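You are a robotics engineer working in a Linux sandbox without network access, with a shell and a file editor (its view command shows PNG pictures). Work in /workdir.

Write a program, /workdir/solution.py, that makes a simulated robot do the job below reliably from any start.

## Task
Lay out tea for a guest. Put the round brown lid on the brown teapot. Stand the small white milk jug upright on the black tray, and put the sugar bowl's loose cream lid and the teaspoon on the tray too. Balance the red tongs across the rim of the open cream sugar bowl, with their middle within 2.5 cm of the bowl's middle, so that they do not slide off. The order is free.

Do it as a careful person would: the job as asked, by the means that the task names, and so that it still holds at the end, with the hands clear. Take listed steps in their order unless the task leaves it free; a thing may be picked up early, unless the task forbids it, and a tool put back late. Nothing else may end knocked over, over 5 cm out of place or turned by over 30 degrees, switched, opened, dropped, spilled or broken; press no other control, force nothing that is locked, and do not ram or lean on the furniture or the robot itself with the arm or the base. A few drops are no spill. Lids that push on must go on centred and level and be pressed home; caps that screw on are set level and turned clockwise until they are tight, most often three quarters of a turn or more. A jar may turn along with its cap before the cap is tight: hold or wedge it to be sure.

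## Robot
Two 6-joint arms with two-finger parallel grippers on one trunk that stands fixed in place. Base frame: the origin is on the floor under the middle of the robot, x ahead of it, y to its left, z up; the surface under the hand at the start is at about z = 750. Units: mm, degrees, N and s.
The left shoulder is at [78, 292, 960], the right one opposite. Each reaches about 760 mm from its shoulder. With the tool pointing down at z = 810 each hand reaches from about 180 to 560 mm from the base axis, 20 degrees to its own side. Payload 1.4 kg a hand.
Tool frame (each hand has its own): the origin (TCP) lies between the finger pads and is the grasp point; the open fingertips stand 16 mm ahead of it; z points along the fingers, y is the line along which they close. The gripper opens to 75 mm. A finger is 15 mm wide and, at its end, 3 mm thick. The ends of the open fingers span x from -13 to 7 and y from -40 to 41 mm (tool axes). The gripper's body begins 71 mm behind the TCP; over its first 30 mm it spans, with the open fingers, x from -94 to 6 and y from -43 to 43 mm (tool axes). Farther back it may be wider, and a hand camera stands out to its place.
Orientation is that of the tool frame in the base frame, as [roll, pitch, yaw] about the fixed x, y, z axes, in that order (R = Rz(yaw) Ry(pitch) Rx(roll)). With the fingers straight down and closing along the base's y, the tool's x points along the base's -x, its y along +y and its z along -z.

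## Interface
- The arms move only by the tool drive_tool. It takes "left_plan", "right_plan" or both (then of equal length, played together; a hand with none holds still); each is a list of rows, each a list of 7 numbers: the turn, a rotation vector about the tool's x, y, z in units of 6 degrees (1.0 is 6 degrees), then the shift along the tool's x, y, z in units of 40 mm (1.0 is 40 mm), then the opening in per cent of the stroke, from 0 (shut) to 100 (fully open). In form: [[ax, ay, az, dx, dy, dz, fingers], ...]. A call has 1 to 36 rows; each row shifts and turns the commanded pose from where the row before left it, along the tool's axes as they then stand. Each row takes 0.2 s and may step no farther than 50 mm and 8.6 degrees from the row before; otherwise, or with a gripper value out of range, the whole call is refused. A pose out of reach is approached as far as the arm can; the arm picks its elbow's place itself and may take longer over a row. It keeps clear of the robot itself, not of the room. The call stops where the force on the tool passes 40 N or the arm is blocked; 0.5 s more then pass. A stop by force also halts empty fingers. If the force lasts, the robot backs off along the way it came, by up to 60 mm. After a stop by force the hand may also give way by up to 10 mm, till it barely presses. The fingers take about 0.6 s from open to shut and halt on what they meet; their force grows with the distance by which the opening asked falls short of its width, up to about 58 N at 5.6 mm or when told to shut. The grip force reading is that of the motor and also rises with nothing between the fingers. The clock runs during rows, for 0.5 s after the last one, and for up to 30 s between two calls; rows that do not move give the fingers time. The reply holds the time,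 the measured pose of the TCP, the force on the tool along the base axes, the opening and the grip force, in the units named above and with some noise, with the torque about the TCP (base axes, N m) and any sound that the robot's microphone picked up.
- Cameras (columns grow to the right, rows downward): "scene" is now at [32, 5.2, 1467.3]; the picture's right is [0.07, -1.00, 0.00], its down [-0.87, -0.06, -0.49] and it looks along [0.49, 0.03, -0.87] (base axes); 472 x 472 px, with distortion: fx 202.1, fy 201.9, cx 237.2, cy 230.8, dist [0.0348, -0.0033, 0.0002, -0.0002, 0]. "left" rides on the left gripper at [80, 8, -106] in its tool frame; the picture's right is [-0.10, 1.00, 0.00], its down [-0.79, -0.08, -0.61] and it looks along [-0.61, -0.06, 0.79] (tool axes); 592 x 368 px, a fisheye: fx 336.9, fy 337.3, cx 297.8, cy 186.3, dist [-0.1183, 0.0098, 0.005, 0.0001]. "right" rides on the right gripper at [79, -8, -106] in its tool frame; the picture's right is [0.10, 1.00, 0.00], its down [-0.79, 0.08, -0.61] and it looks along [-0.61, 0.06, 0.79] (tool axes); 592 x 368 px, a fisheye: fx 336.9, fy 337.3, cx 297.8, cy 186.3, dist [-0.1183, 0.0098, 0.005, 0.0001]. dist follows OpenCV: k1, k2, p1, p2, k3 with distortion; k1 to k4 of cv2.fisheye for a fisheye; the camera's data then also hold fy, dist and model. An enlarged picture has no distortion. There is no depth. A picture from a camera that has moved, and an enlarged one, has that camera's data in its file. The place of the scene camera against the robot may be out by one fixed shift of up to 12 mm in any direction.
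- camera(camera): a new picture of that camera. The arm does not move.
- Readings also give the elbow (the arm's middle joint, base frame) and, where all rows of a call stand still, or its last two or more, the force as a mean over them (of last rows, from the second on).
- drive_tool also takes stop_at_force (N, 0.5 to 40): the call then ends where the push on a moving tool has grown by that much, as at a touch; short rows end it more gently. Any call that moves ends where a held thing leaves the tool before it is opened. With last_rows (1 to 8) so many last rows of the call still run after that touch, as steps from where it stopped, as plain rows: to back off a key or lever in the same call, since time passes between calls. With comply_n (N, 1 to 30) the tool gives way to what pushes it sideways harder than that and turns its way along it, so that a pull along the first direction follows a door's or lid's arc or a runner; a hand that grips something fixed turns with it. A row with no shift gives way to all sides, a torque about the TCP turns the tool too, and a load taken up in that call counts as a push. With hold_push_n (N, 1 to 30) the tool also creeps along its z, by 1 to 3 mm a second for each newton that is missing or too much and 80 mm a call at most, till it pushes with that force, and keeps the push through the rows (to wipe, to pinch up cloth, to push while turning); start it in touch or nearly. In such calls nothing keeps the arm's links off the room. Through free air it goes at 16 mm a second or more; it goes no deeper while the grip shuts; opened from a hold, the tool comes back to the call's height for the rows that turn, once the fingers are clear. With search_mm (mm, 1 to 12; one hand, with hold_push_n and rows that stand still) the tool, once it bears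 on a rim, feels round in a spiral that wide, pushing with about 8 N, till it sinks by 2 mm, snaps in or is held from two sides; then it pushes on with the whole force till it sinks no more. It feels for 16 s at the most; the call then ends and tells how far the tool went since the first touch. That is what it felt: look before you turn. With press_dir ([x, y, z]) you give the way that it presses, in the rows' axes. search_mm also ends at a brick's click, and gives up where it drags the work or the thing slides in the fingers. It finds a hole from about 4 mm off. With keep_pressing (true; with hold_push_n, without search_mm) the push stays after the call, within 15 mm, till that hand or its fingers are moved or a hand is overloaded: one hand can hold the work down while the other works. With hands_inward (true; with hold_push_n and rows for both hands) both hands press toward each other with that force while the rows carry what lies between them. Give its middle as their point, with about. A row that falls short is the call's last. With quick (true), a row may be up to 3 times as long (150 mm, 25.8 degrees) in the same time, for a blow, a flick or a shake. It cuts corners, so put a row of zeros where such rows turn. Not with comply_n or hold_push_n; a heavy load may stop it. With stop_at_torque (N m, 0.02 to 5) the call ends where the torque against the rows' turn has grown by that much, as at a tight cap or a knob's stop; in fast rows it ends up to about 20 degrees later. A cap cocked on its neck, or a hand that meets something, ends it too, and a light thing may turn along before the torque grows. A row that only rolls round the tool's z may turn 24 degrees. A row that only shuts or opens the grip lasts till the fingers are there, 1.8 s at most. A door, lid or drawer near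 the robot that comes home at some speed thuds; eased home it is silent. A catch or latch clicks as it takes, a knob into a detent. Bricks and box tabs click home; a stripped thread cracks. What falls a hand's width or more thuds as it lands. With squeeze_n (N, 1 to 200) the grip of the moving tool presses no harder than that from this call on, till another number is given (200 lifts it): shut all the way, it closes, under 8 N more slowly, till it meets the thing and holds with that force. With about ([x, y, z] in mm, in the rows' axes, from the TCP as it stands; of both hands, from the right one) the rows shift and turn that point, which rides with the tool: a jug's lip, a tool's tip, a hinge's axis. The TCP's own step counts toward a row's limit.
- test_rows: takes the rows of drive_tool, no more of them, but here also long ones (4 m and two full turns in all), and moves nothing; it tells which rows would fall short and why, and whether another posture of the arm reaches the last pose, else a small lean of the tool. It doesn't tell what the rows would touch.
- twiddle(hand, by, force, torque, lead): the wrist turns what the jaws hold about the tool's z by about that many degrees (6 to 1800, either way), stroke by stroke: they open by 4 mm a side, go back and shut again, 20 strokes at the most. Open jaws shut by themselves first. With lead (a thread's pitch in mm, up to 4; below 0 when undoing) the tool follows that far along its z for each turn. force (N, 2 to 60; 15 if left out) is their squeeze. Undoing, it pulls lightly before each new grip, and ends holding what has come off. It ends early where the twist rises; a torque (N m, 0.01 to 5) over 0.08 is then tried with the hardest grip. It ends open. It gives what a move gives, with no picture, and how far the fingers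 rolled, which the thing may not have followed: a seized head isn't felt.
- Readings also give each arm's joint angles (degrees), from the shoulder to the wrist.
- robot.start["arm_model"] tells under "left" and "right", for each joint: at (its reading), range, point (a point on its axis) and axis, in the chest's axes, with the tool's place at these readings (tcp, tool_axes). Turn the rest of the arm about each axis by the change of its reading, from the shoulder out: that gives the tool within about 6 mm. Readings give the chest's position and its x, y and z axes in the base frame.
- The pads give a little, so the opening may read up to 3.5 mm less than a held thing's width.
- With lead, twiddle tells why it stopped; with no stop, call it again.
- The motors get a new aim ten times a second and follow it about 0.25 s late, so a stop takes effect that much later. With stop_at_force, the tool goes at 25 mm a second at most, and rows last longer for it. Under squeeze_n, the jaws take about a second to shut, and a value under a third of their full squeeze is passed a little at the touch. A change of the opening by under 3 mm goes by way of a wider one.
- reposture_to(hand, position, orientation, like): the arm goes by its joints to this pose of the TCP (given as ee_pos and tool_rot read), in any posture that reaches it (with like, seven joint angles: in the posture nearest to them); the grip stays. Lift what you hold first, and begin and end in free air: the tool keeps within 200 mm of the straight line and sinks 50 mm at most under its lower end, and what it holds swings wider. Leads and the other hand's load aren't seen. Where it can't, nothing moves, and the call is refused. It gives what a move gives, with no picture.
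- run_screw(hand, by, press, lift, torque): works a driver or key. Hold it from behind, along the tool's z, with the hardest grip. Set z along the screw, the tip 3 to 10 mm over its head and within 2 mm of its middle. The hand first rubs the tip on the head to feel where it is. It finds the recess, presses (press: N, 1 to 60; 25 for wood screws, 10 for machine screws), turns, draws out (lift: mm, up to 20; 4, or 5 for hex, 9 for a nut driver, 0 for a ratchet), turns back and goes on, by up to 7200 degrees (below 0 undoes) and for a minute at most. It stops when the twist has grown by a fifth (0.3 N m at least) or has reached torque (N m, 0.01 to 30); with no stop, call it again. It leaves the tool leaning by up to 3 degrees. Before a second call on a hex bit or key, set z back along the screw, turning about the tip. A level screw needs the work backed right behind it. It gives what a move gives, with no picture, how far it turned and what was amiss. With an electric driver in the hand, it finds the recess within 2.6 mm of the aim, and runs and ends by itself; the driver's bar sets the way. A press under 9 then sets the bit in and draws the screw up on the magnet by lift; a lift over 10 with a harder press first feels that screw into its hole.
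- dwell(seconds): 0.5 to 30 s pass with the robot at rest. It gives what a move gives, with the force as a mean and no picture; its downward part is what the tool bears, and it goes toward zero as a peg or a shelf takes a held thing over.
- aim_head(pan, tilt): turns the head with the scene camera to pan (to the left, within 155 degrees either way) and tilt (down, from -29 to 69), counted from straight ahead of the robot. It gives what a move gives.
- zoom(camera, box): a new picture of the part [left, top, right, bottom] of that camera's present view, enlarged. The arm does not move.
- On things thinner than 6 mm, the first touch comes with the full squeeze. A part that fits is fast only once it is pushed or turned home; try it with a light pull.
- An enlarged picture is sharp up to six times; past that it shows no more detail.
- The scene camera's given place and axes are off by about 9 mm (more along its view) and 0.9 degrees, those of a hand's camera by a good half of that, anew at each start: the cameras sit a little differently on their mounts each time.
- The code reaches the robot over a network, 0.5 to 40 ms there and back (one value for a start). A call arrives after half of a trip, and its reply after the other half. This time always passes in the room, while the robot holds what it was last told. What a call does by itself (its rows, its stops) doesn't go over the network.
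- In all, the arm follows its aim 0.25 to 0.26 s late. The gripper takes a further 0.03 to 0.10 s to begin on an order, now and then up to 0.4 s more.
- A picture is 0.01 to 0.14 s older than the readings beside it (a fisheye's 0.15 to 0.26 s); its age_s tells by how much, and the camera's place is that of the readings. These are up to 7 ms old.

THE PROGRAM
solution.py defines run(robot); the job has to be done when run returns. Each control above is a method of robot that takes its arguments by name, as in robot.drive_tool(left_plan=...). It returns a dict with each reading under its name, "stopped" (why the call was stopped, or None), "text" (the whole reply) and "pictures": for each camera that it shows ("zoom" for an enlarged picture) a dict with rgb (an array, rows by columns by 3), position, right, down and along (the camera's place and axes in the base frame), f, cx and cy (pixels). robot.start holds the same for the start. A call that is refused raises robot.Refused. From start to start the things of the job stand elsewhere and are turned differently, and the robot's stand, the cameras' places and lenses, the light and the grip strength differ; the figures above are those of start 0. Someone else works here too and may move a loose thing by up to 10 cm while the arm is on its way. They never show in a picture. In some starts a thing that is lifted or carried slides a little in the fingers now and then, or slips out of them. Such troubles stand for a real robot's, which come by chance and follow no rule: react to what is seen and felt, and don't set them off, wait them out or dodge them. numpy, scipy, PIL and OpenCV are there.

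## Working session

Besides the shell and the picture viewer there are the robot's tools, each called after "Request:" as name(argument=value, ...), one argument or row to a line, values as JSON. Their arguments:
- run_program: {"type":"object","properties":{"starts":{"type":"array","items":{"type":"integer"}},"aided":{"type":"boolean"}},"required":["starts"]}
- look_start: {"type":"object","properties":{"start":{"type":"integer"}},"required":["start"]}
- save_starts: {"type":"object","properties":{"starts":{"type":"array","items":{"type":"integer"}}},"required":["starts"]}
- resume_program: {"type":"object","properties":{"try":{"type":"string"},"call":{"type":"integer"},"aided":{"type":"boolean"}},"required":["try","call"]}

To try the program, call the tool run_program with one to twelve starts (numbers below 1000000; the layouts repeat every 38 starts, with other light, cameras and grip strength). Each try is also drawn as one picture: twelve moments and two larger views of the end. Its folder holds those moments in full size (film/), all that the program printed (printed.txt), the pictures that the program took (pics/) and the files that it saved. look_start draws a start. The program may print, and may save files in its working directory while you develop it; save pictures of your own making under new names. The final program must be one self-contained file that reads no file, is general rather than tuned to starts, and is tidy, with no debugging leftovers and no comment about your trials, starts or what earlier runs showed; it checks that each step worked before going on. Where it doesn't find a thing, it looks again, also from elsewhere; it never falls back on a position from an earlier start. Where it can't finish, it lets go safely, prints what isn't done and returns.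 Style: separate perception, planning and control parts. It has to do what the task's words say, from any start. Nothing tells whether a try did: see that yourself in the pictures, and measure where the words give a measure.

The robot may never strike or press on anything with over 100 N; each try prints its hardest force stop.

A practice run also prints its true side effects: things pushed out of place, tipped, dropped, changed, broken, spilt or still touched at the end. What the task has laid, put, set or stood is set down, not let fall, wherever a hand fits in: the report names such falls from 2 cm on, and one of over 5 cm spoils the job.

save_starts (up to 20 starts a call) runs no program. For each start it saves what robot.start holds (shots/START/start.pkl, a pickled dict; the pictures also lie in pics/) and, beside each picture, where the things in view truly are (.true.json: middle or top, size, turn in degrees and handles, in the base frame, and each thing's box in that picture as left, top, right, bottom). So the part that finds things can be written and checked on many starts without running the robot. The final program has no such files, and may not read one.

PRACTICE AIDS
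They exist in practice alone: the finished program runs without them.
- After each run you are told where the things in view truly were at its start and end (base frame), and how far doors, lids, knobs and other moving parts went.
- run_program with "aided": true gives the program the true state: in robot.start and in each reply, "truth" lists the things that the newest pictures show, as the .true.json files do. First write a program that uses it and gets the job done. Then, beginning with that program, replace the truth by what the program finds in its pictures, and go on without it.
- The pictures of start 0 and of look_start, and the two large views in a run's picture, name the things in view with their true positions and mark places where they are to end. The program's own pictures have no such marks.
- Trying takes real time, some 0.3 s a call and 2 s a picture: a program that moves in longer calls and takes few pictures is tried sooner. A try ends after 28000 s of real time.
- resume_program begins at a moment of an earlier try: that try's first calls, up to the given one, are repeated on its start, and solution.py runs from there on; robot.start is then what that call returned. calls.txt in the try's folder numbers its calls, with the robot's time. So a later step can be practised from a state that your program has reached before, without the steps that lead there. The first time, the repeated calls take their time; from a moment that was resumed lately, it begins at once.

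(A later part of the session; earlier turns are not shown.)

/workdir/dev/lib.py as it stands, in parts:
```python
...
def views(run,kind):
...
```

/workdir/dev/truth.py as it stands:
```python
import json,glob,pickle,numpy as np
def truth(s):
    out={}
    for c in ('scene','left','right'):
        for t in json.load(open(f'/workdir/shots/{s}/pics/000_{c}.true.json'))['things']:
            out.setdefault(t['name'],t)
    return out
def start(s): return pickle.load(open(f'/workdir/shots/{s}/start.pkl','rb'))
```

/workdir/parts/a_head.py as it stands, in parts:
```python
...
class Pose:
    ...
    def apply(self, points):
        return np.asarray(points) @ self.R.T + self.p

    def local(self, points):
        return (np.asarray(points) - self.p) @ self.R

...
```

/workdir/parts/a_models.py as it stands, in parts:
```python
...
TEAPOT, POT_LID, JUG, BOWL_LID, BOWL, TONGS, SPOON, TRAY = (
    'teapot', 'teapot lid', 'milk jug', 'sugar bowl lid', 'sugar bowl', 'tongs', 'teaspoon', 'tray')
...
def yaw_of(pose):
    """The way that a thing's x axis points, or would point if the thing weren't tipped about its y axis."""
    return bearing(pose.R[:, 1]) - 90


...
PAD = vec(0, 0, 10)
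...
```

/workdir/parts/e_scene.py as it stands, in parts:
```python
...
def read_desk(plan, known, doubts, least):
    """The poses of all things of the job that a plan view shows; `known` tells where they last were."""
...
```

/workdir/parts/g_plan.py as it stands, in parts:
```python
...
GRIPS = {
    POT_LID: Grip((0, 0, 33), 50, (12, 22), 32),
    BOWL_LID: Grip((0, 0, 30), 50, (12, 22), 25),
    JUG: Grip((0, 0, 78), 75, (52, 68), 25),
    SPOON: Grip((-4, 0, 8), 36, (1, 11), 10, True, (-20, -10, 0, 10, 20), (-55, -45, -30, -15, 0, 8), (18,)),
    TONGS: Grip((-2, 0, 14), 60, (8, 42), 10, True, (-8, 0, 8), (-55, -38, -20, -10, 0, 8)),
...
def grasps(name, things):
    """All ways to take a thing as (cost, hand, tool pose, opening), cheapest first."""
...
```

```bash
cd /workdir; for s in 1040 1030 1041 1045 1047 1049; do echo == $s; grep -A200 STAGED runs/059_start$s/dbg.txt | grep "STAGED\|MOVE\|locate\|pad at\| gap \|SETBACK\|touch" | cut -c1-130; done; cd dev; cat > t113.py <<'EOF'
from lib import *
g0=GRIPS[SPOON]
for s in (1033,1036):
    o=list(views(f'059_start{s}','plan'))[-1]; th=o['things']; th.update(read_desk(o['view'],th,[],0.72))
    print(s,th[TRAY].local(th[SPOON].p),yaw_of(th[SPOON])-yaw_of(th[TRAY]),th[SPOON].R[2,2])
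    for t in (18,15,13,12):
        GRIPS[SPOON]=replace(g0,tight=(t,)); print('  ',t,[(round(c,1),h,th[SPOON].local(p.apply(PAD))[0].round()) for c,h,p,g in grasps(SPOON,th)[:2]])
EOF
python3 t113.py
```

```text
== 1040
162 160.8 STAGED [132.1  -13.53   5.  ] [-28.68 -47.98   0.  ] [18]
162 160.8 MOVE teaspoon right 20.56 True 18 -5.0 [426.44 -87.38 772.96] [ 427.78 -219.54  755.  ]
170 177.7   locate teaspoon 0.67 [-0.89 -0.44  0.  ] 0.36
173 179.5   locate teaspoon 0.64 [-0.22  0.22  0.  ] 0.29
186 189.3 pad at [ 9.7   0.46 13.67] 751.94
187 190.5 gap 4.6
211 212.3   touch -3.34
== 1030
169 164.1 STAGED [130.07   2.36   5.  ] [ 6.35 46.3   0.  ] [18]
169 164.1 MOVE teaspoon right 19.56 True 18 5.0 [ 413.93 -109.88  772.96] [ 375.78 -240.67  755.  ]
177 181.1   locate teaspoon 0.56 [22.67 12.44  0.  ] 1.79
182 184.5   locate teaspoon 0.2 [ 8.67 -8.89  0.  ] -1.14
182 184.5 SETBACK the hand camera does not find the teaspoon
199 195.1 MOVE teaspoon left 18.14 True 18 20.0 [ 373.   -109.92  772.4 ] [ 363.48 -139.58  755.  ]
207 213.5   locate teaspoon 0.63 [9.78 0.22 0.  ] -0.36
212 216.8   locate teaspoon 0.69 [ 8.22 -0.22  0.  ] 1.57
224 226.1 pad at [-8.81  0.2  13.83] 758.55
225 227.2 gap 5.4
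249 248.5   touch 4.02
== 1041
197 198.2 STAGED [138.35 -10.42   5.  ] [-13.33 -47.59   0.  ] []
197 198.2 MOVE sugar bowl lid left 0.9 True 50 25.0 [ 408.66 -129.77  794.06] [ 379.89 -163.15  755.  ]
204 216.0   locate sugar bowl lid 0.95 [-2.3   0.53  5.83] [-0.    0.02]
209 219.3   locate sugar bowl lid 0.93 [-2.1  -2.28 -0.23] [0.   0.02]
215 224.0 pad at [-0.24  0.43  9.72] 760.6
216 225.9 gap 18.6
240 248.8   touch 4.57
258 262.9 MOVE teaspoon right 20.84 True 18 0.0 [432.13 -88.32 773.  ] [ 413.96 -243.99  755.  ]
266 280.1   locate teaspoon 0.69 [-6.   -1.56  0.  ] 0.36
269 282.0   locate teaspoon 0.67 [-0.22  0.67  0.  ] 0.0
282 292.2 pad at [ 6.93  1.49 10.74] 751.11
283 293.3 gap 5.1
307 315.1   touch -5.5
== 1045
249 256.1 STAGED [137.03  -9.73   5.  ] [ -3.35 -45.77   0.  ] [18]
249 256.1 MOVE teaspoon right 24.52 True 18 10.0 [326.39 -94.41 772.85] [ 379.32 -231.52  755.  ]
257 273.6   locate teaspoon 0.77 [-0.89 -0.89  0.  ] 0.36
260 275.4   locate teaspoon 0.75 [-0.44  0.    0.  ] 0.29
273 284.9 pad at [-44.6    1.27  18.3 ] 751.83
274 286.1 gap 7.8
298 307.6   touch -4.22
== 1047
171 166.2 STAGED [139.38  14.05   5.  ] [-32.81  46.56   0.  ] [18]
171 166.2 MOVE teaspoon right 21.15 True 18 25.0 [ 377.83 -185.98  772.06] [ 398.44 -323.11  755.  ]
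179 182.6   locate teaspoon 0.66 [17.11 -4.44  0.  ] -2.86
184 186.1   locate teaspoon 0.67 [-9.33  1.11  0.  ] -2.0
197 196.1 pad at [-6.26 -1.95 14.17] 754.22
198 197.4 gap 5.5
220 217.5   touch -1.51
== 1049
168 169.8 STAGED [134.22  -3.4    5.  ] [  2.38 -50.34   0.  ] [18]
168 169.8 MOVE teaspoon right 23.55 True 18 25.0 [ 382.84 -130.32  772.06] [ 417.78 -266.67  755.  ]
176 186.4   locate teaspoon 0.53 [10.67 -4.    0.  ] 1.07
181 190.0   locate teaspoon 0.59 [-4.67  0.44  0.  ] -0.43
195 201.2 pad at [-26.93  -4.94  23.08] 752.79
196 202.9 gap 1.9
219 224.3   touch -3.07
1033 [138.43  -5.1    5.  ] 267.75 1.0
   18 []
   15 [(np.float64(23.2), 'right', np.float64(4.0)), (np.float64(24.4), 'left', np.float64(4.0))]
   13 [(np.float64(18.0), 'right', np.float64(4.0)), (np.float64(18.1), 'right', np.float64(4.0))]
   12 [(np.float64(17.4), 'right', np.float64(4.0)), (np.float64(17.5), 'right', np.float64(4.0))]
1036 [139.61  14.79   5.  ] 270.54166666666663 1.0
   18 []
   15 []
   13 [(np.float64(37.4), 'right', np.float64(-19.0)), (np.float64(38.3), 'right', np.float64(-34.0))]
   12 [(np.float64(19.5), 'right', np.float64(-19.0)), (np.float64(20.0), 'right', np.float64(-19.0))]
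```

```bash
cd /workdir; ls; ls parts dev; wc -l parts/*; diff -r parts parts_bak_5 | head -300
```

```text
__pycache__
build.sh
dev
parts
parts_bak_0
parts_bak_1
parts_bak_2
parts_bak_3
parts_bak_4
parts_bak_5
parts_v1
pics
release.sh
runs
shots
solution.py
start0
v
dev:
a1.py
a2.py
a3.py
a4.py
a5.py
a6.py
a7.py
base0.py
e1.py
e2.py
e20.py
e21.py
e3.py
e30.py
e31.py
e32.py
e33.py
e34.py
e35.py
e36.py
e37.py
e4.py
e5.py
e6.py
e7.py
e8.py
ed.py
f.sh
fit.py
geo.py
handcal.pkl
handobs.pkl
hv.py
kin.py
lib.py
lint.py
p0.py
p_tmp.py
pv.py
rec.py
release_026.py
release_038.py
release_052.py
release_055.py
replay.py
scenecal.pkl
sum.py
t1.py
t10.py
t100.py
t101.py
t102.py
t103.py
t104.py
t105.py
t106.py
t107.py
t11.py
t110.py
t111.py
t112.py
t113.py
t114.py
t12.py
t13.py
t14.py
t15.py
t16.py
t17.py
t18.py
t19.py
t2.py
t20.py
t21.py
t22.py
t23.py
t24.py
t25.py
t26.py
t27.py
t28.py
t29.py
t3.py
t30.py
t31.py
t32.py
t33.py
t34.py
t35.py
t36.py
t37.py
t38.py
t39.py
t4.py
t40.py
t41.py
t42.py
t43.py
t44.py
t45.py
t46.py
t47.py
t48.py
t49.py
t5.py
t50.py
t51.py
t52.py
t53.py
t54.py
t55.py
t56.py
t57.py
t58.py
t59.py
t6.py
t60.py
t61.py
t62.py
t63.py
t64.py
t65.py
t66.py
t67.py
t68.py
t69.py
t7.py
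t70.py
t71.py
t72.py
t73.py
t74.py
t75.py
t76.py
t77.py
t78.py
t8.py
t80.py
t81.py
t82.py
t83.py
t84.py
t85.py
t86.py
t87.py
t88.py
t89.py
t9.py
t90.py
t91.py
t92.py
t93.py
t94.py
t95.py
t96.py
t97.py
t98.py
t99.py
truth.py
x_cramp.py

parts:
a_head.py
a_kin.py
a_models.py
b_view.py
c_rims.py
d_stencil.py
e_hand.py
e_scene.py
f_calib.py
g_plan.py
h_control.py
i_job.py
   135 parts/a_head.py
    35 parts/a_kin.py
   179 parts/a_models.py
   164 parts/b_view.py
   231 parts/c_rims.py
   117 parts/d_stencil.py
    35 parts/e_hand.py
   294 parts/e_scene.py
   147 parts/f_calib.py
   319 parts/g_plan.py
   256 parts/h_control.py
   329 parts/i_job.py
  2241 total
diff -r parts/g_plan.py parts_bak_5/g_plan.py
7c7
< HOVER, HIGH_LOOK = 45.0, 36.0
---
> HOVER = 45.0
13,16c13
<     """How to take a thing: the point between the pads, the opening to come with, and the width when held.
< 
<     For a thing that lies hard by something else, the fingers narrow to a `tight` opening after their last look.
<     """
---
>     """How to take a thing: the point between the pads, the opening to come with, and the width when held."""
24d20
<     tight: tuple = ()
31c27
<     SPOON: Grip((-4, 0, 8), 36, (1, 11), 10, True, (-20, -10, 0, 10, 20), (-55, -45, -30, -15, 0, 8), (18,)),
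---
>     SPOON: Grip((-4, 0, 8), 36, (1, 11), 10, True, (-20, -10, 0, 10, 20), (-45, -30, -15, 0, 8)),
67c63
< def hand_costs(name, gap, p, R, support, things, load=np.zeros((0, 3))):
---
> def hand_costs(name, p, R, support, things, load=np.zeros((0, 3))):
69c65
<     body = hand_points(gap)
---
>     body = hand_points(GRIPS[name].gap)
77c73
<     """All ways to take a thing as (cost, hand, tool pose, opening), cheapest first."""
---
>     """All ways to take a thing as (cost, hand, tool pose), cheapest first."""
92a89
>         costs += hand_costs(name, p, R, support, things)
96,100c93
<         for gap in (grip.gap, *grip.tight):
<             total = costs + hand_costs(name, gap, p, R, support, things)
<             if gap in grip.tight:
<                 total += 6 + hand_costs(name, grip.gap, p + HIGH_LOOK * UP, R, support, things)
<             found += [(total[i], hand, Pose(p[i], R[i]), gap) for i in np.flatnonzero(np.isfinite(total))]
---
>         found += [(costs[i], hand, Pose(p[i], R[i])) for i in np.flatnonzero(np.isfinite(costs))]
173,174c166
<     support = support_of(name, places[0, 2])
<     costs += hand_costs(name, GRIPS[name].gap, p, R, support, things, held.apply(underside(name)))
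---
>     costs += hand_costs(name, p, R, support_of(name, places[0, 2]), things, held.apply(underside(name)))
211c203
<     """Take a thing with one hand, opened to `gap`, at `grasp` and set it down on one of the seats."""
---
>     """Take a thing with one hand at `grasp` and set it down on one of the seats."""
216d207
<     gap: float
237,238c228,229
<     def failures(grasp):
<         return sum(move.name == name and move.grasp.angle_to(grasp) < 12 for move in failed)
---
>     def with_failures(cost, hand, grasp):
>         return cost + 3 * sum(move.name == name and move.grasp.angle_to(grasp) < 12 for move in failed), hand, grasp
240d230
<     ways = [(cost + 3 * failures(grasp), hand, grasp, gap) for cost, hand, grasp, gap in grasps(name, things)]
242c232
<     for cost, hand, grasp, gap in sorted(ways, key=lambda way: way[0]):
---
>     for cost, hand, grasp in sorted((with_failures(*item) for item in grasps(name, things)), key=lambda item: item[0]):
249c239
<                 best = Move(cost + carry[0], name, hand, grasp, gap, seats, carry[1])
---
>                 best = Move(cost + carry[0], name, hand, grasp, seats, carry[1])
268,273d257
< 
< 
< def in_the_way(todo, things):
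<     """The things set on the tray that are so near to one that is yet to be moved as to keep the fingers from it."""
<     return [other for other in TRAY_PLACES if other not in todo and is_done(other, things) and any(
<         clearance(things[name].apply(underside(name)), solids_of(other, things[other])) < 18 for name in todo)]
diff -r parts/h_control.py parts_bak_5/h_control.py
204d203
<         came_with = self.motors.opening[self.hand]
208c207
<             self.let_go(came_with)
---
>             self.let_go()
212c211
<     def let_go(self, gap=None):
---
>     def let_go(self):
215c214
<         self.motors.open(self.hand, gap or self.grip.gap)
---
>         self.motors.open(self.hand, self.grip.gap)
diff -r parts/i_job.py parts_bak_5/i_job.py
15,17c15,17
< TASKS = {POT_LID: 'putting the lid on the teapot', BOWL_LID: "putting the sugar bowl's lid on the tray",
<          SPOON: 'putting the teaspoon on the tray', JUG: 'standing the milk jug on the tray',
<          TONGS: 'laying the tongs across the sugar bowl'}
---
> TASKS = {POT_LID: 'the lid is not on the teapot', BOWL_LID: "the sugar bowl's lid is not on the tray",
>          SPOON: 'the teaspoon is not on the tray', JUG: 'the milk jug is not on the tray',
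>          TONGS: 'the tongs are not across the sugar bowl'}
43,45c43
<             todo = self.next_up()
<             move = (choose_move(todo, self.things, self.bare, self.failed)
<                     or choose_move(in_the_way(todo, self.things), self.things, self.bare, self.failed))
---
>             move = choose_move(self.next_up(), self.things, self.bare, self.failed)
149c147
<         dbg('MOVE', move.name, move.hand, move.cost, move.final, move.gap, np.degrees(np.arcsin(-move.grasp.R[2, 0])), move.grasp.p, move.goal.p)
---
>         dbg('MOVE', move.name, move.hand, move.cost, move.final, np.degrees(np.arcsin(-move.grasp.R[2, 0])), move.grasp.p, move.goal.p)
180,181c178
<         height = HIGH_LOOK if name == JUG or move.gap in GRIPS[name].tight else 20
<         arm.approach(moved_along(move.grasp, name, planned, pose).shifted(height * UP), 3, 10)
---
>         arm.approach(moved_along(move.grasp, name, planned, pose).shifted((36 if name == JUG else 20) * UP), 3, 10)
188d184
<         self.motors.opening[arm.hand] = move.gap
196d191
<         self.settled.discard(name)
```

```bash
cd /workdir; cat parts/g_plan.py
```

```text
# ======================================================================================
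# Planning
# ======================================================================================

HOVER, HIGH_LOOK = 45.0, 36.0
JOINT_RANGE = np.array([(-110, 110), (-88, 118), (14, 175), (-88, 88), (-88, 88), (-118, 118)], float)


@dataclass(frozen=True)
class Grip:
    """How to take a thing: the point between the pads, the opening to come with, and the width when held.

    For a thing that lies hard by something else, the fingers narrow to a `tight` opening after their last look.
    """
    point: tuple
    gap: float
    held: tuple
    best_pitch: float
    across: bool = False
    skews: tuple = (0,)
    slides: tuple = (0,)
    tight: tuple = ()


GRIPS = {
    POT_LID: Grip((0, 0, 33), 50, (12, 22), 32),
    BOWL_LID: Grip((0, 0, 30), 50, (12, 22), 25),
    JUG: Grip((0, 0, 78), 75, (52, 68), 25),
    SPOON: Grip((-4, 0, 8), 36, (1, 11), 10, True, (-20, -10, 0, 10, 20), (-55, -45, -30, -15, 0, 8), (18,)),
    TONGS: Grip((-2, 0, 14), 60, (8, 42), 10, True, (-8, 0, 8), (-55, -38, -20, -10, 0, 8)),
}


def placed(points, p, R):
    return np.einsum('...ij,nj->...ni', R, points) + p[..., None, :]


def strain(hand, p, R, reserve=5.0):
    """A cost that grows as poses near the limits of the arm, and is infinite within `reserve` mm or degrees of them."""
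    joints, spare = joints_for(hand, p, R)
    margin = np.minimum(joints - JOINT_RANGE[:, 0], JOINT_RANGE[:, 1] - joints).min(-1)
    cost = 3 * ramp(spare, 22, 4) + 3 * ramp(margin, 18, 6) + (joints[..., 4] / 45) ** 2 + (joints[..., 5] / 90) ** 2
    return np.where(np.minimum(spare, margin) > reserve, cost, np.inf)


def within_reach(hand, pose):
    return joints_for(hand, pose.p, pose.R)[1] > 0


def drawn_in(hand, pose):
    """The pose, brought nearer to the shoulder if the arm would have to stretch fully for it."""
    lack = max(4 - joints_for(hand, pose.p, pose.R)[1], 0)
    return pose.shifted(lack * unit(level(SHOULDERS[hand] - pose.p)))


def crowding(gaps):
    return np.where(gaps > 3, 12 * ramp(gaps, 24, 3) ** 2, np.inf)


def reach_costs(hand, p, R):
    """The strain of coming straight down to each pose."""
    return np.maximum(strain(hand, p, R), strain(hand, p + HOVER * UP, R))


def hand_costs(name, gap, p, R, support, things, load=np.zeros((0, 3))):
    """The cost of the open hand's nearness to the desk and the things, with the points of its load."""
    body = hand_points(gap)
    upper = placed(body[body[:, 2] < -15], p, R)
    costs = crowding(clearance(placed(np.r_[body, load], p, R), obstacles(things, name, support)))
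    costs += crowding(upper[:, body[body[:, 2] < -15, 2] < -30, 2].min(-1) - DESK)
    return costs + crowding(clearance(upper, solids_of(support, things[support]))) if support in things else costs


def grasps(name, things):
    """All ways to take a thing as (cost, hand, tool pose, opening), cheapest first."""
    grip, pose, found = GRIPS[name], things[name], []
    own_yaw, support, fallen = yaw_of(pose), support_of(name, pose.p[2]), has_fallen(name, pose)
    for hand in HANDS:
        if grip.across or fallen:
            skew, pitch, along, flip = combinations(grip.skews, np.arange(-45, 61, 5), grip.slides, (0, 180))
            yaw, costs = own_yaw + flip + skew, (skew / 12) ** 2 + (along / 20) ** 2
        else:
            swing, pitch, along, costs = combinations(np.arange(-90, 91, 10), np.arange(10, 66, 5), [0], [0])
            yaw = bearing(pose.p - SHOULDERS[hand]) + swing
        R = pointing(yaw, pitch)
        p = pose.apply(grip.point + along[:, None] * [1, 0, 0]) - R @ PAD
        costs = costs + ((pitch - grip.best_pitch) / 20) ** 2 + reach_costs(hand, p, R)
        if name == JUG:
            costs[np.abs(np.sin(np.radians(yaw - own_yaw))) > 0.8] = np.inf
        p, R, costs = (a[np.isfinite(costs)] for a in (p, R, costs))
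        if name == JUG and not fallen:
            gaps = clearance(placed(hand_points(grip.held[1]), p, R), solids_of(JUG, pose, JUG_HANDLE_AND_SPOUT))
            costs += crowding(gaps + 2) / 2
        for gap in (grip.gap, *grip.tight):
            total = costs + hand_costs(name, gap, p, R, support, things)
            if gap in grip.tight:
                total += 6 + hand_costs(name, grip.gap, p + HIGH_LOOK * UP, R, support, things)
            found += [(total[i], hand, Pose(p[i], R[i]), gap) for i in np.flatnonzero(np.isfinite(total))]
    return sorted(found, key=lambda item: item[0])


def gripped(name, tool, pose):
    """Where a thing sits in the tool's axes once the fingers have centred it and turned a long one along them."""
    if GRIPS[name].across:
        pad, spin = tool.apply(PAD), yawed(wrap(2 * (bearing(tool.R[:, 1]) - 90 - bearing(pose.R[:, 0]))) / 2)
        pose = Pose(pad + spin @ (pose.p - pad), spin @ pose.R)
    held = tool.inverse() @ pose
    return held.shifted(vec(0, -held.apply(GRIPS[name].point)[1], 0))


def moved_along(grasp, name, old, new):
    """The same grasp for a thing that is at `new` instead of `old`."""
    point, spin = GRIPS[name].point, yawed(yaw_of(new) - yaw_of(old))
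    return Pose(new.apply(point) + spin @ (grasp.p - old.apply(point)), spin @ grasp.R)


@dataclass
class Seats:
    """Places where a point of a thing may be set down, what each costs, and how far the thing leans back there.

    `swing` is the hand's yaw against the line from its shoulder, where that isn't free.
    """
    places: np.ndarray
    costs: np.ndarray
    point: tuple = (0, 0, 0)
    leans: np.ndarray = 0.0
    swing: float = None


GOALS = {POT_LID: TEAPOT, BOWL_LID: TRAY, SPOON: TRAY, JUG: TRAY, TONGS: BOWL}
TRAY_PLACES = {JUG: vec(25, -90, 0), BOWL_LID: vec(-30, 110, 0), SPOON: vec(0, 15, 0)}
HANDY_PLACE = vec(420, 0, DESK)
# A flatter hand reaches farther, so the lid may come to a far teapot with its near edge down.
LID_LEANS = vec(0, 9)


def final_seats(name, things):
    goal = things[GOALS[name]]
    if name == POT_LID:
        raised = RIMS[POT_LID][0].radius * np.sin(np.radians(LID_LEANS))
        return Seats(lid_on(goal).p + raised[:, None] * UP, 1.6 * LID_LEANS, leans=LID_LEANS)
    if name == TONGS:
        return Seats(goal.p[None] + TONGS_SEAT * UP, np.zeros(1), TONGS_MIDDLE)
    places = goal.apply(block(np.arange(-120, 121, 20), np.arange(-72, 73, 18), [TRAY_FLOOR - DESK]))
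    return Seats(places, (span(places - goal.p - TRAY_PLACES[name]) / 90) ** 2)


def handy_seats(name, things, bare):
    """Sets of places on the bare desk, best where both hands reach with ease.

    A fallen jug whose mouth points away from the robot can't be turned upright; it is laid down again turned aside.
    """
    costs = (span(bare - HANDY_PLACE) / 70) ** 2
    if has_fallen(name, things[name]):
        return [Seats(bare + JUG_BELLY, costs, JUG_BELLY, lean * JUG_TILT, swing)
                for lean, swing in ((1, None), (-1, -105), (-1, -90), (-1, 90), (-1, 105))]
    return [Seats(bare, costs)]


def placings(name, hand, held, seats, things):
    """Ways to set down a thing that sits at `held` in the tool's axes, as (cost, its pose), cheapest first."""
    places, upright = seats.places, held.R.T
    swings = [seats.swing] if seats.swing else np.arange(-90, 91, 10.0 if len(places) < 10 else 22.5)
    yaws = bearing(places - SHOULDERS[hand])[:, None] + swings
    angles = np.c_[yaws.ravel(), -np.repeat(seats.leans + np.zeros(len(places)), len(swings))]
    R = Rotation.from_euler('ZY', angles, degrees=True).as_matrix() @ yawed(90 - bearing(upright[:, 1])) @ upright
    p = np.repeat(places, len(swings), 0) - R @ held.apply(seats.point)
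    costs = np.repeat(seats.costs, len(swings)) + reach_costs(hand, p, R)
    order = np.argsort(costs)[:min(250, np.isfinite(costs).sum())]
    p, R, costs = p[order], R[order], costs[order]
    support = support_of(name, places[0, 2])
    costs += hand_costs(name, GRIPS[name].gap, p, R, support, things, held.apply(underside(name)))
    return [(costs[i], Pose(p[i], R[i]) @ held) for i in np.argsort(costs) if np.isfinite(costs[i])]


def sweep(hand, start, goal, bulge, count):
    """Poses from start to goal round the shoulder, bulging outward by so many mm; the wrist stays unwound."""
    ends = []
    for pose in (start, goal):
        arm, yaw = pose.p - SHOULDERS[hand], bearing(pose.R[:, 1]) - 90
        ends.append(np.r_[bearing(arm), span(arm), pose.p[2], wrap(yaw - bearing(arm))])
    share = np.linspace(0, 1, count)
    angle, radius, z, yaw = (ends[0] + share[:, None] * (ends[1] - ends[0])).T
    p = level(SHOULDERS[hand]) + (radius + bulge * np.sin(np.pi * share))[:, None] * heading(angle) + z[:, None] * UP
    first, last = (yawed(-end[0] - end[3]) @ pose.R for end, pose in zip(ends, (start, goal)))
    tilts = Rotation.from_rotvec(share[:, None] * rotvec_of(last @ first.T), degrees=True).as_matrix() @ first
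    return p, Rotation.from_euler('z', (angle + yaw)[:, None], degrees=True).as_matrix() @ tilts


def route(hand, start, goal, body, solids, margin):
    """The lowest way between two poses that keeps `margin` above everything: (cost, poses), or None."""
    ways = []
    for bulge in (0, -50, 50, -110, -180):
        p, R = sweep(hand, start, goal, bulge, 25)
        beside, above = beside_and_above(placed(body, p, R), solids)
        leeway = np.minimum(span(p - start.p), span(p - goal.p))[:, None, None] / 2 + 4
        lift = np.where(beside < np.minimum(margin, leeway), margin - above, 0).max((1, 2)).clip(0)
        run = np.r_[0, np.cumsum(span(np.diff(p, axis=0)) + 2)]
        lift = (lift - np.maximum(np.abs(run - run[:, None]) - 15, 0)).max(1)
        p = p + lift[:, None] * UP
        cost = (run[-1] + np.trapezoid(lift, run) / 15) / 250
        if np.isfinite(strain(hand, p, R, 10.0 if bulge > 0 else 1.0)[int(lift[0] < 10):]).all():
            ways.append((cost, [Pose(*pose) for pose in zip(p, R)] + [goal]))
    return min(ways, key=lambda way: way[0], default=None)


@dataclass
class Move:
    """Take a thing with one hand, opened to `gap`, at `grasp` and set it down on one of the seats."""
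    cost: float
    name: str
    hand: str
    grasp: Pose
    gap: float
    seats: Seats
    goal: Pose
    final: bool = True


LIFT = 28.0


def plan_carry(name, hand, start, held, seats, things):
    """The cheapest way to bring a held thing over a seat: (cost, the thing's pose there, tool poses), or None."""
    body = np.r_[hand_points(GRIPS[name].held[1]), held.apply(underside(name))]
    solids = np.r_[obstacles(things, name), DESK_TOP]
    for cost, goal in placings(name, hand, held, seats, things)[:4]:
        if way := route(hand, start, (goal @ held.inverse()).shifted(LIFT * UP), body, solids, 20):
            return cost + way[0], goal, way[1]
    return None


def plan_move(name, seats, things, failed):
    """The cheapest move of a thing to one of the seats, or None; grasps like those of failed moves cost more."""
    def failures(grasp):
        return sum(move.name == name and move.grasp.angle_to(grasp) < 12 for move in failed)

    ways = [(cost + 3 * failures(grasp), hand, grasp, gap) for cost, hand, grasp, gap in grasps(name, things)]
    best, tried = None, set()
    for cost, hand, grasp, gap in sorted(ways, key=lambda way: way[0]):
        held = gripped(name, grasp, things[name])
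        kind = (hand, round(grasp.R[2, 0], 2)) + (() if name in LIDS else (round(held.R[1, 0] * 2), held.R[0, 0] > 0))
        if best and cost + 1.5 > best.cost:
            break
        if kind not in tried and (carry := plan_carry(name, hand, grasp.shifted(LIFT * UP), held, seats, things)):
            if not best or cost + carry[0] < best.cost:
                best = Move(cost + carry[0], name, hand, grasp, gap, seats, carry[1])
        tried.add(kind)
    return best


def choose_move(todo, things, bare, failed):
    """The first easy move, or else the easiest; a thing that can't well go straight to its goal is first put handy."""
    moves = []
    for name in todo:
        if move := plan_move(name, final_seats(name, things), things, failed):
            moves.append(move)
            if move.cost < 9:
                return move
    for name in todo:
        for seats in handy_seats(name, things, bare):
            if move := len(bare) and plan_move(name, seats, things, failed):
                if then := plan_move(name, final_seats(name, things), {**things, name: move.goal}, failed):
                    moves.append(replace(move, cost=max(move.cost, then.cost) + 3, final=False))
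    return min(moves, key=lambda move: move.cost, default=None)


def in_the_way(todo, things):
    """The things set on the tray that are so near to one that is yet to be moved as to keep the fingers from it."""
    return [other for other in TRAY_PLACES if other not in todo and is_done(other, things) and any(
        clearance(things[name].apply(underside(name)), solids_of(other, things[other])) < 18 for name in todo)]


def plan_tipping(grasp, pose, things):
    """Tool poses that straddle the upper arm of tongs on their side and push it over to where there is more room."""
    start = Pose(pose.apply(vec(5, 0, 34)) - grasp.R @ PAD, grasp.R)
    pushes = np.outer([45, -45], pose.R[:, 1])
    room = clearance(start.apply(hand_points(GRIPS[TONGS].gap)) + pushes[:, None], obstacles(things, TONGS))
    return [start.shifted(share * pushes[room.argmax()]) for share in np.linspace(0, 1, 4)] if room.max() > 3 else []


def is_done(name, things):
    """Whether a thing is where the job wants it."""
    if name not in things or GOALS[name] not in things or has_fallen(name, things[name]):
        return False
    pose, goal = things[name], things[GOALS[name]]
    if GOALS[name] == TRAY:
        return on_tray(goal, pose.apply(underside(name) * (0.8 if name == SPOON else 0.6)))
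    middle = pose.apply(TONGS_MIDDLE) if name == TONGS else pose.p
    return bool(support_of(name, pose.p[2])) and span(middle - goal.p) < 16


def first_look_pose(name, hand, grasp, things):
    """A pose over a grasp from which to check the thing; a little farther back where there is room, to see more."""
    over = grasp.shifted((HOVER + 10 * (name == JUG)) * UP)
    back = over.shifted(-30 * ramp(grasp.R[2, 0], -0.3, -0.6) * unit(level(grasp.R[:, 2])))
    room = clearance(back.apply(hand_points(GRIPS[name].gap)), obstacles(things)) > 22
    return back if room and np.isfinite(strain(hand, back.p, back.R)) else over


def look_pose(hand, mount, style, things):
    """The pose of a style (pitch, swing, height) from which a hand's camera has most rims in clear view."""
    pitch, swing, z = style
    rims = np.array([rim_centre(name, pose) for name, pose in things.items()])
    best = None
    for angle in np.arange(-45, 56, 5.0) * (1 if hand == 'right' else -1):
        for radius in range(300, 561, 20):
            pose = Pose(level(SHOULDERS[hand]) + radius * heading(angle) + z * UP, pointing(angle + swing, pitch))
            seen = (pose @ mount).local(rims)
            distance = np.linalg.norm(seen, axis=1)
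            u, v = np.degrees(np.arctan2(seen[:, :2].T, seen[:, 2]))
            clear = np.maximum(ramp(v, 2, -6), ramp(np.abs(u), 14, 6) * ramp(v, 20, 12))
            score = (clear * ramp(v, -32, -22) * ramp(np.abs(u), 52, 40) * ramp(distance, 600, 300)).sum()
            score -= 0.2 * strain(hand, pose.p, pose.R)
            if best is None or score > best[0]:
                best = score, pose
    return best[1]
```

```bash
cd /workdir; cat parts/i_job.py; cat dev/x_cramp.py; cat build.sh release.sh
```

```text
# ======================================================================================
# The job
# ======================================================================================

# Pitch, swing and height of the looks that calibrate a hand; the second set is for when the first isn't enough.
CALIBRATION_LOOKS = (((15, -25, 945), (35, 0, 925), (20, 25, 935)), ((25, -10, 960), (10, 10, 930), (30, 30, 970)))
# Bearing, distance, swing and pitch of the looks with which a hand searches the desk.
SEARCH_LOOKS = ((25, 420, -55, 20), (10, 270, 0, -5), (-45, 270, 0, -5), (-45, 450, 55, 25), (-10, 480, 0, 25))
# Shifts along and across the line of sight with which the teapot's lid is tried, and how far it sinks from the rim.
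LID_NUDGES = ((-1, 0), (-1, 0), (1.5, 0), (-3.5, 0), (4, 0), (-1, 2), (-1, -2))
LID_SINK = 6.5
MOST_MOVES, MOST_FAILURES, MOST_SEARCHES = 22, 7, 3
TASKS = {POT_LID: 'putting the lid on the teapot', BOWL_LID: "putting the sugar bowl's lid on the tray",
         SPOON: 'putting the teaspoon on the tray', JUG: 'standing the milk jug on the tray',
         TONGS: 'laying the tongs across the sugar bowl'}


class Job:
    """Looks at the desk, moves one thing, and looks again, until all is laid out.

    A thing is `settled` once a hand has set it down and as long as the head sees it in its place.
    """

    def __init__(self, robot):
        self.robot = robot
        self.motors = Motors(robot)
        self.cameras = Cameras(robot, self.motors)
        self.arms = {hand: Arm(self.motors, hand) for hand in HANDS}
        self.things, self.bare = {}, np.zeros((0, 3))
        self.failed, self.empty_places, self.doubted = [], [], []
        self.settled = set()
        self.tongs_grasped = None
        self.searches = 0

    def work(self):
        self.motors.drive({hand: [PARKED[hand]] for hand in HANDS})
        self.robot.aim_head(pan=8, tilt=56)
        self.calibrate()
        self.survey()
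        for _ in range(MOST_MOVES):
            todo = self.next_up()
            move = (choose_move(todo, self.things, self.bare, self.failed)
                    or choose_move(in_the_way(todo, self.things), self.things, self.bare, self.failed))
            if move is None and not self.may_search():
                break
            went_well = move is not None and self.carry_out(move)
            self.survey()
            if went_well and move.final and move.name not in self.settled:
                print('The %s did not stay in place.' % move.name)
                self.failed.append(move)

    def unfinished(self):
        return [name for name in GOALS if name not in self.settled]

    def next_up(self):
        """The unfinished things that can be tried now; those that keep failing come last."""
        failures = Counter(move.name for move in self.failed)
        return [name for name in sorted(self.unfinished(), key=lambda name: failures[name] // 2)
                if {name, GOALS[name]} <= self.things.keys() and failures[name] < MOST_FAILURES]

    def missing(self):
        return SHAPES.keys() - self.things.keys()

    def may_search(self):
        return bool(self.missing()) and self.searches < MOST_SEARCHES

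    # ---- Getting to know the desk ----

    def calibrate(self):
        for _ in range(3):
            plan = self.cameras.desk()
            things = {name: pose for name in RIMS if (pose := find_round(plan, name))}
            if len(things) >= 3:
                break
        if not things:
            raise Setback('none of the china is in sight')
        calibration, looks, hands = Calibration(plan, things), [], HANDS
        for styles in CALIBRATION_LOOKS:
            for hand in hands:
                own = []
                for style in styles:
                    self.arms[hand].swing(look_pose(hand, self.cameras.mounts[hand], style, things))
                    own.append(self.cameras.raw_look(hand))
                self.arms[hand].swing(PARKED[hand])
                looks += own
                mount = find_mount([look.view for look in looks if look.hand == hand], self.cameras.mounts[hand])
                dbg('mount', mount and mount.p - self.cameras.mounts[hand].p)
                calibration.arms[hand].mount = mount or self.cameras.mounts[hand]
                for look in own:
                    hide_gripper(look.view, calibration.arms[hand].mount, FULL_GAP)
            agreed = calibration.solve(looks)
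            dbg('calib', agreed, calibration.head, *[a.errors for a in calibration.arms.values()])
            hands = [hand for hand in HANDS
                     if agreed[hand] < 5 or calibration.arms[hand].mount is self.cameras.mounts[hand]]
            if not hands:
                break
        self.cameras.head = calibration.head
        for hand, arm in self.arms.items():
            arm.model = calibration.arms[hand]

    def read(self, plan):
        """The things in a plan view; a spoon that has long been missing is believed more readily."""
        return read_desk(plan, self.things, self.empty_places, 0.72 - 0.07 * self.searches * (SPOON not in self.things))

    def survey(self):
        """Find all things afresh; one that may be hidden now keeps the place where it last was."""
        plan = self.cameras.desk()
        seen = self.read(plan)
        for name in (POT_LID, TONGS):
            if GOALS[name] in seen and name not in seen and is_done(name, self.things):
                del self.things[name]
        self.things.update(seen)
        self.bare = bare_places(plan)
        dbg('survey', len(seen), len(self.bare), {n: np.r_[p.p, bearing(p.R[:, 0])].round(1).tolist() for n, p in seen.items()})
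        if self.may_search():
            self.searches += 1
            self.search()
        self.settled = {name for name in self.settled if is_done(name, self.things)}

    def search(self):
        """Look for missing things with the hands' cameras."""
        for hand, arm in self.arms.items():
            side = 1 if hand == 'left' else -1
            for angle, radius, swing, pitch in SEARCH_LOOKS:
                if missing := self.missing():
                    arm.swing(Pose(level(SHOULDERS[hand]) + radius * heading(side * angle) + 950 * UP,
                                   pointing(side * (angle + swing), pitch)))
                    view = self.cameras.look(arm)
                    seen = self.read(plan_view([view], view.pose.p, *DESK_AREA))
                    dbg('search', missing, list(seen))
                    self.things.update({name: seen[name] for name in missing & seen.keys()})
            arm.swing(PARKED[hand])

    def refind(self, view, name, reach):
        """Measure a thing in a hand view."""
        found = locate(view, name, self.things, reach)
        if found is None:
            raise Setback('the hand camera does not find the %s' % name)
        self.things[name] = found
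        return found

    # ---- Moving one thing ----

    def carry_out(self, move):
        """Make a move and take the hand out of the way. False if there was a setback."""
        arm, origin, went_well = self.arms[move.hand], self.things[move.name], True
        dbg('MOVE', move.name, move.hand, move.cost, move.final, move.gap, np.degrees(np.arcsin(-move.grasp.R[2, 0])), move.grasp.p, move.goal.p)
        try:
            if self.take(arm, move):
                self.put(arm, move.seats)
        except Setback as why:
            print('Moving the %s: %s.' % (move.name, why))
            dbg('SETBACK', why)
            self.failed.append(move)
            self.recover(arm, origin)
            went_well = False
        arm.withdraw(self.things)
        return went_well

    def take(self, arm, move):
        """Grasp and lift a thing. False if a close look shows that there is no need to."""
        name, planned = move.name, self.things[move.name]
        self.motors.opening[arm.hand] = GRIPS[name].gap
        lookout = first_look_pose(name, arm.hand, move.grasp, self.things)
        arm.travel(lookout, self.things)
        arm.approach(lookout, 5, 15)
        view = self.cameras.look(arm)
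        if name == TONGS and (pose := tongs_on_side(view, planned)):
            for step in plan_tipping(move.grasp, pose, self.things):
                arm.approach(step, 2, 6)
            raise Setback('they had to be laid flat first')
        try:
            pose = self.refind(view, name, 20)
        except Setback:
            self.empty_places.append(planned.p)
            self.things.pop(name)
            raise
        height = HIGH_LOOK if name == JUG or move.gap in GRIPS[name].tight else 20
        arm.approach(moved_along(move.grasp, name, planned, pose).shifted(height * UP), 3, 10)
        view = self.cameras.look(arm)
        if name == POT_LID and is_done(name, self.things) and lid_is_seated(view, self.things[TEAPOT]):
            self.settled.add(name)
            return False
        pose = self.refind(view, name, 8)
        grasp = moved_along(move.grasp, name, planned, pose)
        self.motors.opening[arm.hand] = move.gap
        if name == SPOON:
            pose = pose.shifted(arm.creep(grasp, deepest=18 if lies_flat(pose) else 6) * UP)
            arm.relax()
        else:
            arm.approach(grasp, 1.5, 5)
        dbg('pad at', arm.where().local(pose.apply(GRIPS[name].point)), pose.p[2])
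        arm.grasp(name, pose)
        self.settled.discard(name)
        if name == TONGS:
            self.tongs_grasped = in_tool_axes(self.cameras.look(arm), arm), arm.held
        arm.rise(LIFT)
        self.watch_load(arm)
        return True

    def watch_load(self, arm):
        """Look whether the thing is still in the hand and how it sits there. Returns the view."""
        view = self.cameras.look(arm)
        arm.check_load()
        if arm.load == TONGS:
            arm.held = tongs_in_hand(in_tool_axes(view, arm), *self.tongs_grasped)
        elif arm.load in RIMS:
            arm.held = round_in_hand(in_tool_axes(view, arm), arm.load, arm.held)
        return view

    def carry(self, arm, seats):
        """Bring the held thing upright over one of the seats. Returns its pose on that seat and the view of it."""
        for _ in range(3):
            held = arm.held
            carry = plan_carry(arm.load, arm.hand, arm.where(), held, seats, self.things)
            if carry is None:
                raise Setback('there is no way to carry it')
            _, goal, way = carry
            dbg('carry', carry[0], goal.p, max(p.p[2] for p in way) - way[0].p[2])
            arm.follow(way[1:], 25)
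            view = self.watch_load(arm)
            if support_of(arm.load, goal.p[2]) == BOWL and arm.held.angle_to(self.tongs_grasped[1]) > 7:
                raise Setback('they have slid in the fingers')
            if held.angle_to(arm.held) < 7 and within_reach(arm.hand, goal @ arm.held.inverse()):
                break
        return goal, view

    def put(self, arm, seats):
        """Carry the held thing to one of the seats, set it down and let go."""
        name = arm.load
        goal, view = self.carry(arm, seats)
        on_teapot = support_of(name, goal.p[2]) == TEAPOT
        if on_teapot:
            goal = self.seat_lid(arm, goal)
        else:
            goal = self.aim_at_seat(arm, goal, view)
            above = arm.creep(goal @ arm.held.inverse())
            dbg('  touch', above)
            if above > 15:
                raise Setback('something is in its place')
        arm.let_go()
        self.things[name] = goal
        if on_teapot:
            arm.rise(18)
        if not on_teapot or lid_is_seated(self.cameras.look(arm), self.things[TEAPOT]):
            self.settled.add(name)
        arm.rise(HOVER - 18 * on_teapot)

    def aim_at_seat(self, arm, goal, view, reach=22):
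        """The held thing's goal as it is now, from a view of what is to bear it."""
        name, tray = arm.load, self.things.get(TRAY)
        before = [(name, arm.where() @ arm.held)] if name in RIMS else []
        if support := support_of(name, goal.p[2]):
            old = self.things[support]
            if found := locate(view, support, self.things, reach, before):
                self.things[support] = found
                return goal.shifted(found.p - old.p)
            self.doubt(support)
        elif tray and on_tray(tray, goal.p):
            before += [(other, self.things[other]) for other in ({JUG, BOWL_LID} - {name}) & self.things.keys()]
            if not tray_is_at(view, tray, goal.p, before):
                self.doubt(TRAY)
        return goal

    def doubt(self, support):
        """Give up the move, unless the head has seen the support again at a place where a hand missed it before."""
        place = self.things[support].p
        if not any(span(place - other) < 15 for other in self.doubted):
            self.doubted.append(place)
            raise Setback('the %s is not where it was' % support)

    def seat_lid(self, arm, goal):
        """Centre the lid over the teapot by sight and lower it till it has sunk into the opening.

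        A lid that leans sinks with its near edge only; drawn back to that side, the rest of it clears the rim.
        """
        reach = 22
        for along, across in LID_NUDGES:
            for _ in range(3):
                arm.approach((goal @ arm.held.inverse()).shifted((LID_SINK + 12) * UP), 2.5, 8)
                expected, goal, reach = goal, self.aim_at_seat(arm, goal, self.watch_load(arm), reach), 8
                if np.linalg.norm(goal.p - expected.p) < 6:
                    break
            tool = arm.where()
            outward = unit(np.cross(tool.R[:, 1], UP))
            shift = (along + grazing_error(tool)) * outward + across * np.cross(UP, outward)
            on_rim = (goal @ arm.held.inverse()).shifted(shift + LID_SINK * UP)
            arm.approach(on_rim.shifted(6 * UP), 1, 4)
            above = arm.creep(on_rim, 3.0)
            dbg('  lid above', above)
            if above < -LID_SINK / 2:
                if not lies_flat(goal):
                    arm.slide(-7 * outward)
                return goal
        raise Setback('it does not sink into the opening')

    def recover(self, arm, origin):
        """Set a held thing back where it came from, or else down where it is, and clear the hand."""
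        with suppress(Setback):
            if arm.load and not has_fallen(arm.load, origin):
                arm.rise(12)
                self.put(arm, Seats(origin.p[None], np.zeros(1)))
                return
        self.set_down(arm)
        arm.rise(HOVER)

    def set_down(self, arm):
        """Lower whatever is between the fingers till something bears it, and let go."""
        if arm.holds_anything():
            with suppress(Setback):
                arm.creep(arm.where().shifted((DESK - (arm.where() @ arm.held).p[2]) * UP))
            arm.let_go()


def run(robot):
    job = Job(robot)
    try:
        job.work()
    except Exception as why:  # Whatever the reason, nothing may be left in a hand.
        print('Stopped: %s.' % why)
        dbg(traceback.format_exc())
        for arm in job.arms.values():
            with suppress(robot.Refused):
                job.set_down(arm)
                arm.withdraw(job.things)
    unfinished = job.unfinished()
    print('Not done: %s.' % '; '.join(TASKS[name] for name in unfinished) if unfinished else 'Tea is laid out.')


def _work(self):
    self.motors.drive({hand: [PARKED[hand]] for hand in HANDS})
    self.robot.aim_head(pan=8, tilt=56)
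    self.calibrate()
    self.survey()
    rng = np.random.default_rng(int(abs(self.things[JUG].p[0]) * 100))
    tray = self.things[TRAY]
    axes = [(s * tray.R[:, i], TRAY_HALF[i]) for i in (0, 1) for s in (1, -1)]
    out, half = max(axes, key=lambda a: a[0][1])
    side = np.cross(UP, out)
    g0 = GRIPS[SPOON]
    GRIPS[SPOON] = replace(g0, gap=12, tight=())
    d = rng.uniform(24, 32); along = rng.uniform(-15, 15)
    place = tray.p + (half - d) * out + along * side + 5 * UP
    for attempt in range(3):
        for k in range(8):
            move = plan_move(SPOON, Seats(np.array([place - 2 * k * out + j * 0.01 * side for j in range(3)]), np.zeros(3)), self.things, [])
            if move: break
        dbg('stage spoon', d, k, move and move.goal.p)
        move.gap = 36
        _take = self.take
        def take(arm, move):
            GRIPS[SPOON] = g0
            r = _take(arm, move)
            GRIPS[SPOON] = arm.grip = replace(g0, gap=14, tight=())
            return r
        self.take = take
        ok = self.carry_out(move)
        del self.take
        GRIPS[SPOON] = replace(g0, gap=12, tight=())
        self.survey()
        if ok: break
    GRIPS[SPOON] = g0
    spoon = self.things[SPOON]
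    x = rng.uniform(-50, 15)
    for k in range(10):
        place = spoon.apply(vec(x, 0, 0)) - (49 + 2 * k) * out; place[2] = TRAY_FLOOR
        move = plan_move(BOWL_LID, Seats(place[None], np.zeros(1)), self.things, [])
        if move: break
    dbg('stage lid', x, k, move and move.goal.p)
    if move: self.carry_out(move)
    self.settled.discard(SPOON)
    self.survey()
    dbg('STAGED', tray.local(self.things[SPOON].p), self.things[SPOON].local(self.things[BOWL_LID].p), sorted({g for *_, g in grasps(SPOON, self.things)}))
    for _ in range(6):
        todo = [n for n in self.next_up() if n in (SPOON, BOWL_LID)]
        move = (choose_move(todo, self.things, self.bare, self.failed) or choose_move(in_the_way(todo, self.things), self.things, self.bare, self.failed))
        if move is None: break
        print(move.name, 'gap', move.gap, 'cost', round(move.cost, 1))
        self.carry_out(move)
        self.survey()
Job.work = _work
TASKS = {n: n for n in TASKS}
#!/bin/bash
# usage: build.sh [experiment file]
cd /workdir
cat parts/[a-y]_*.py $1 dev/rec.py > solution.py
python3 -m py_compile solution.py
#!/bin/bash
cd /workdir
cat parts/[a-y]_*.py | grep -v '^ *dbg(' > solution.py
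python3 -m py_compile solution.py
```

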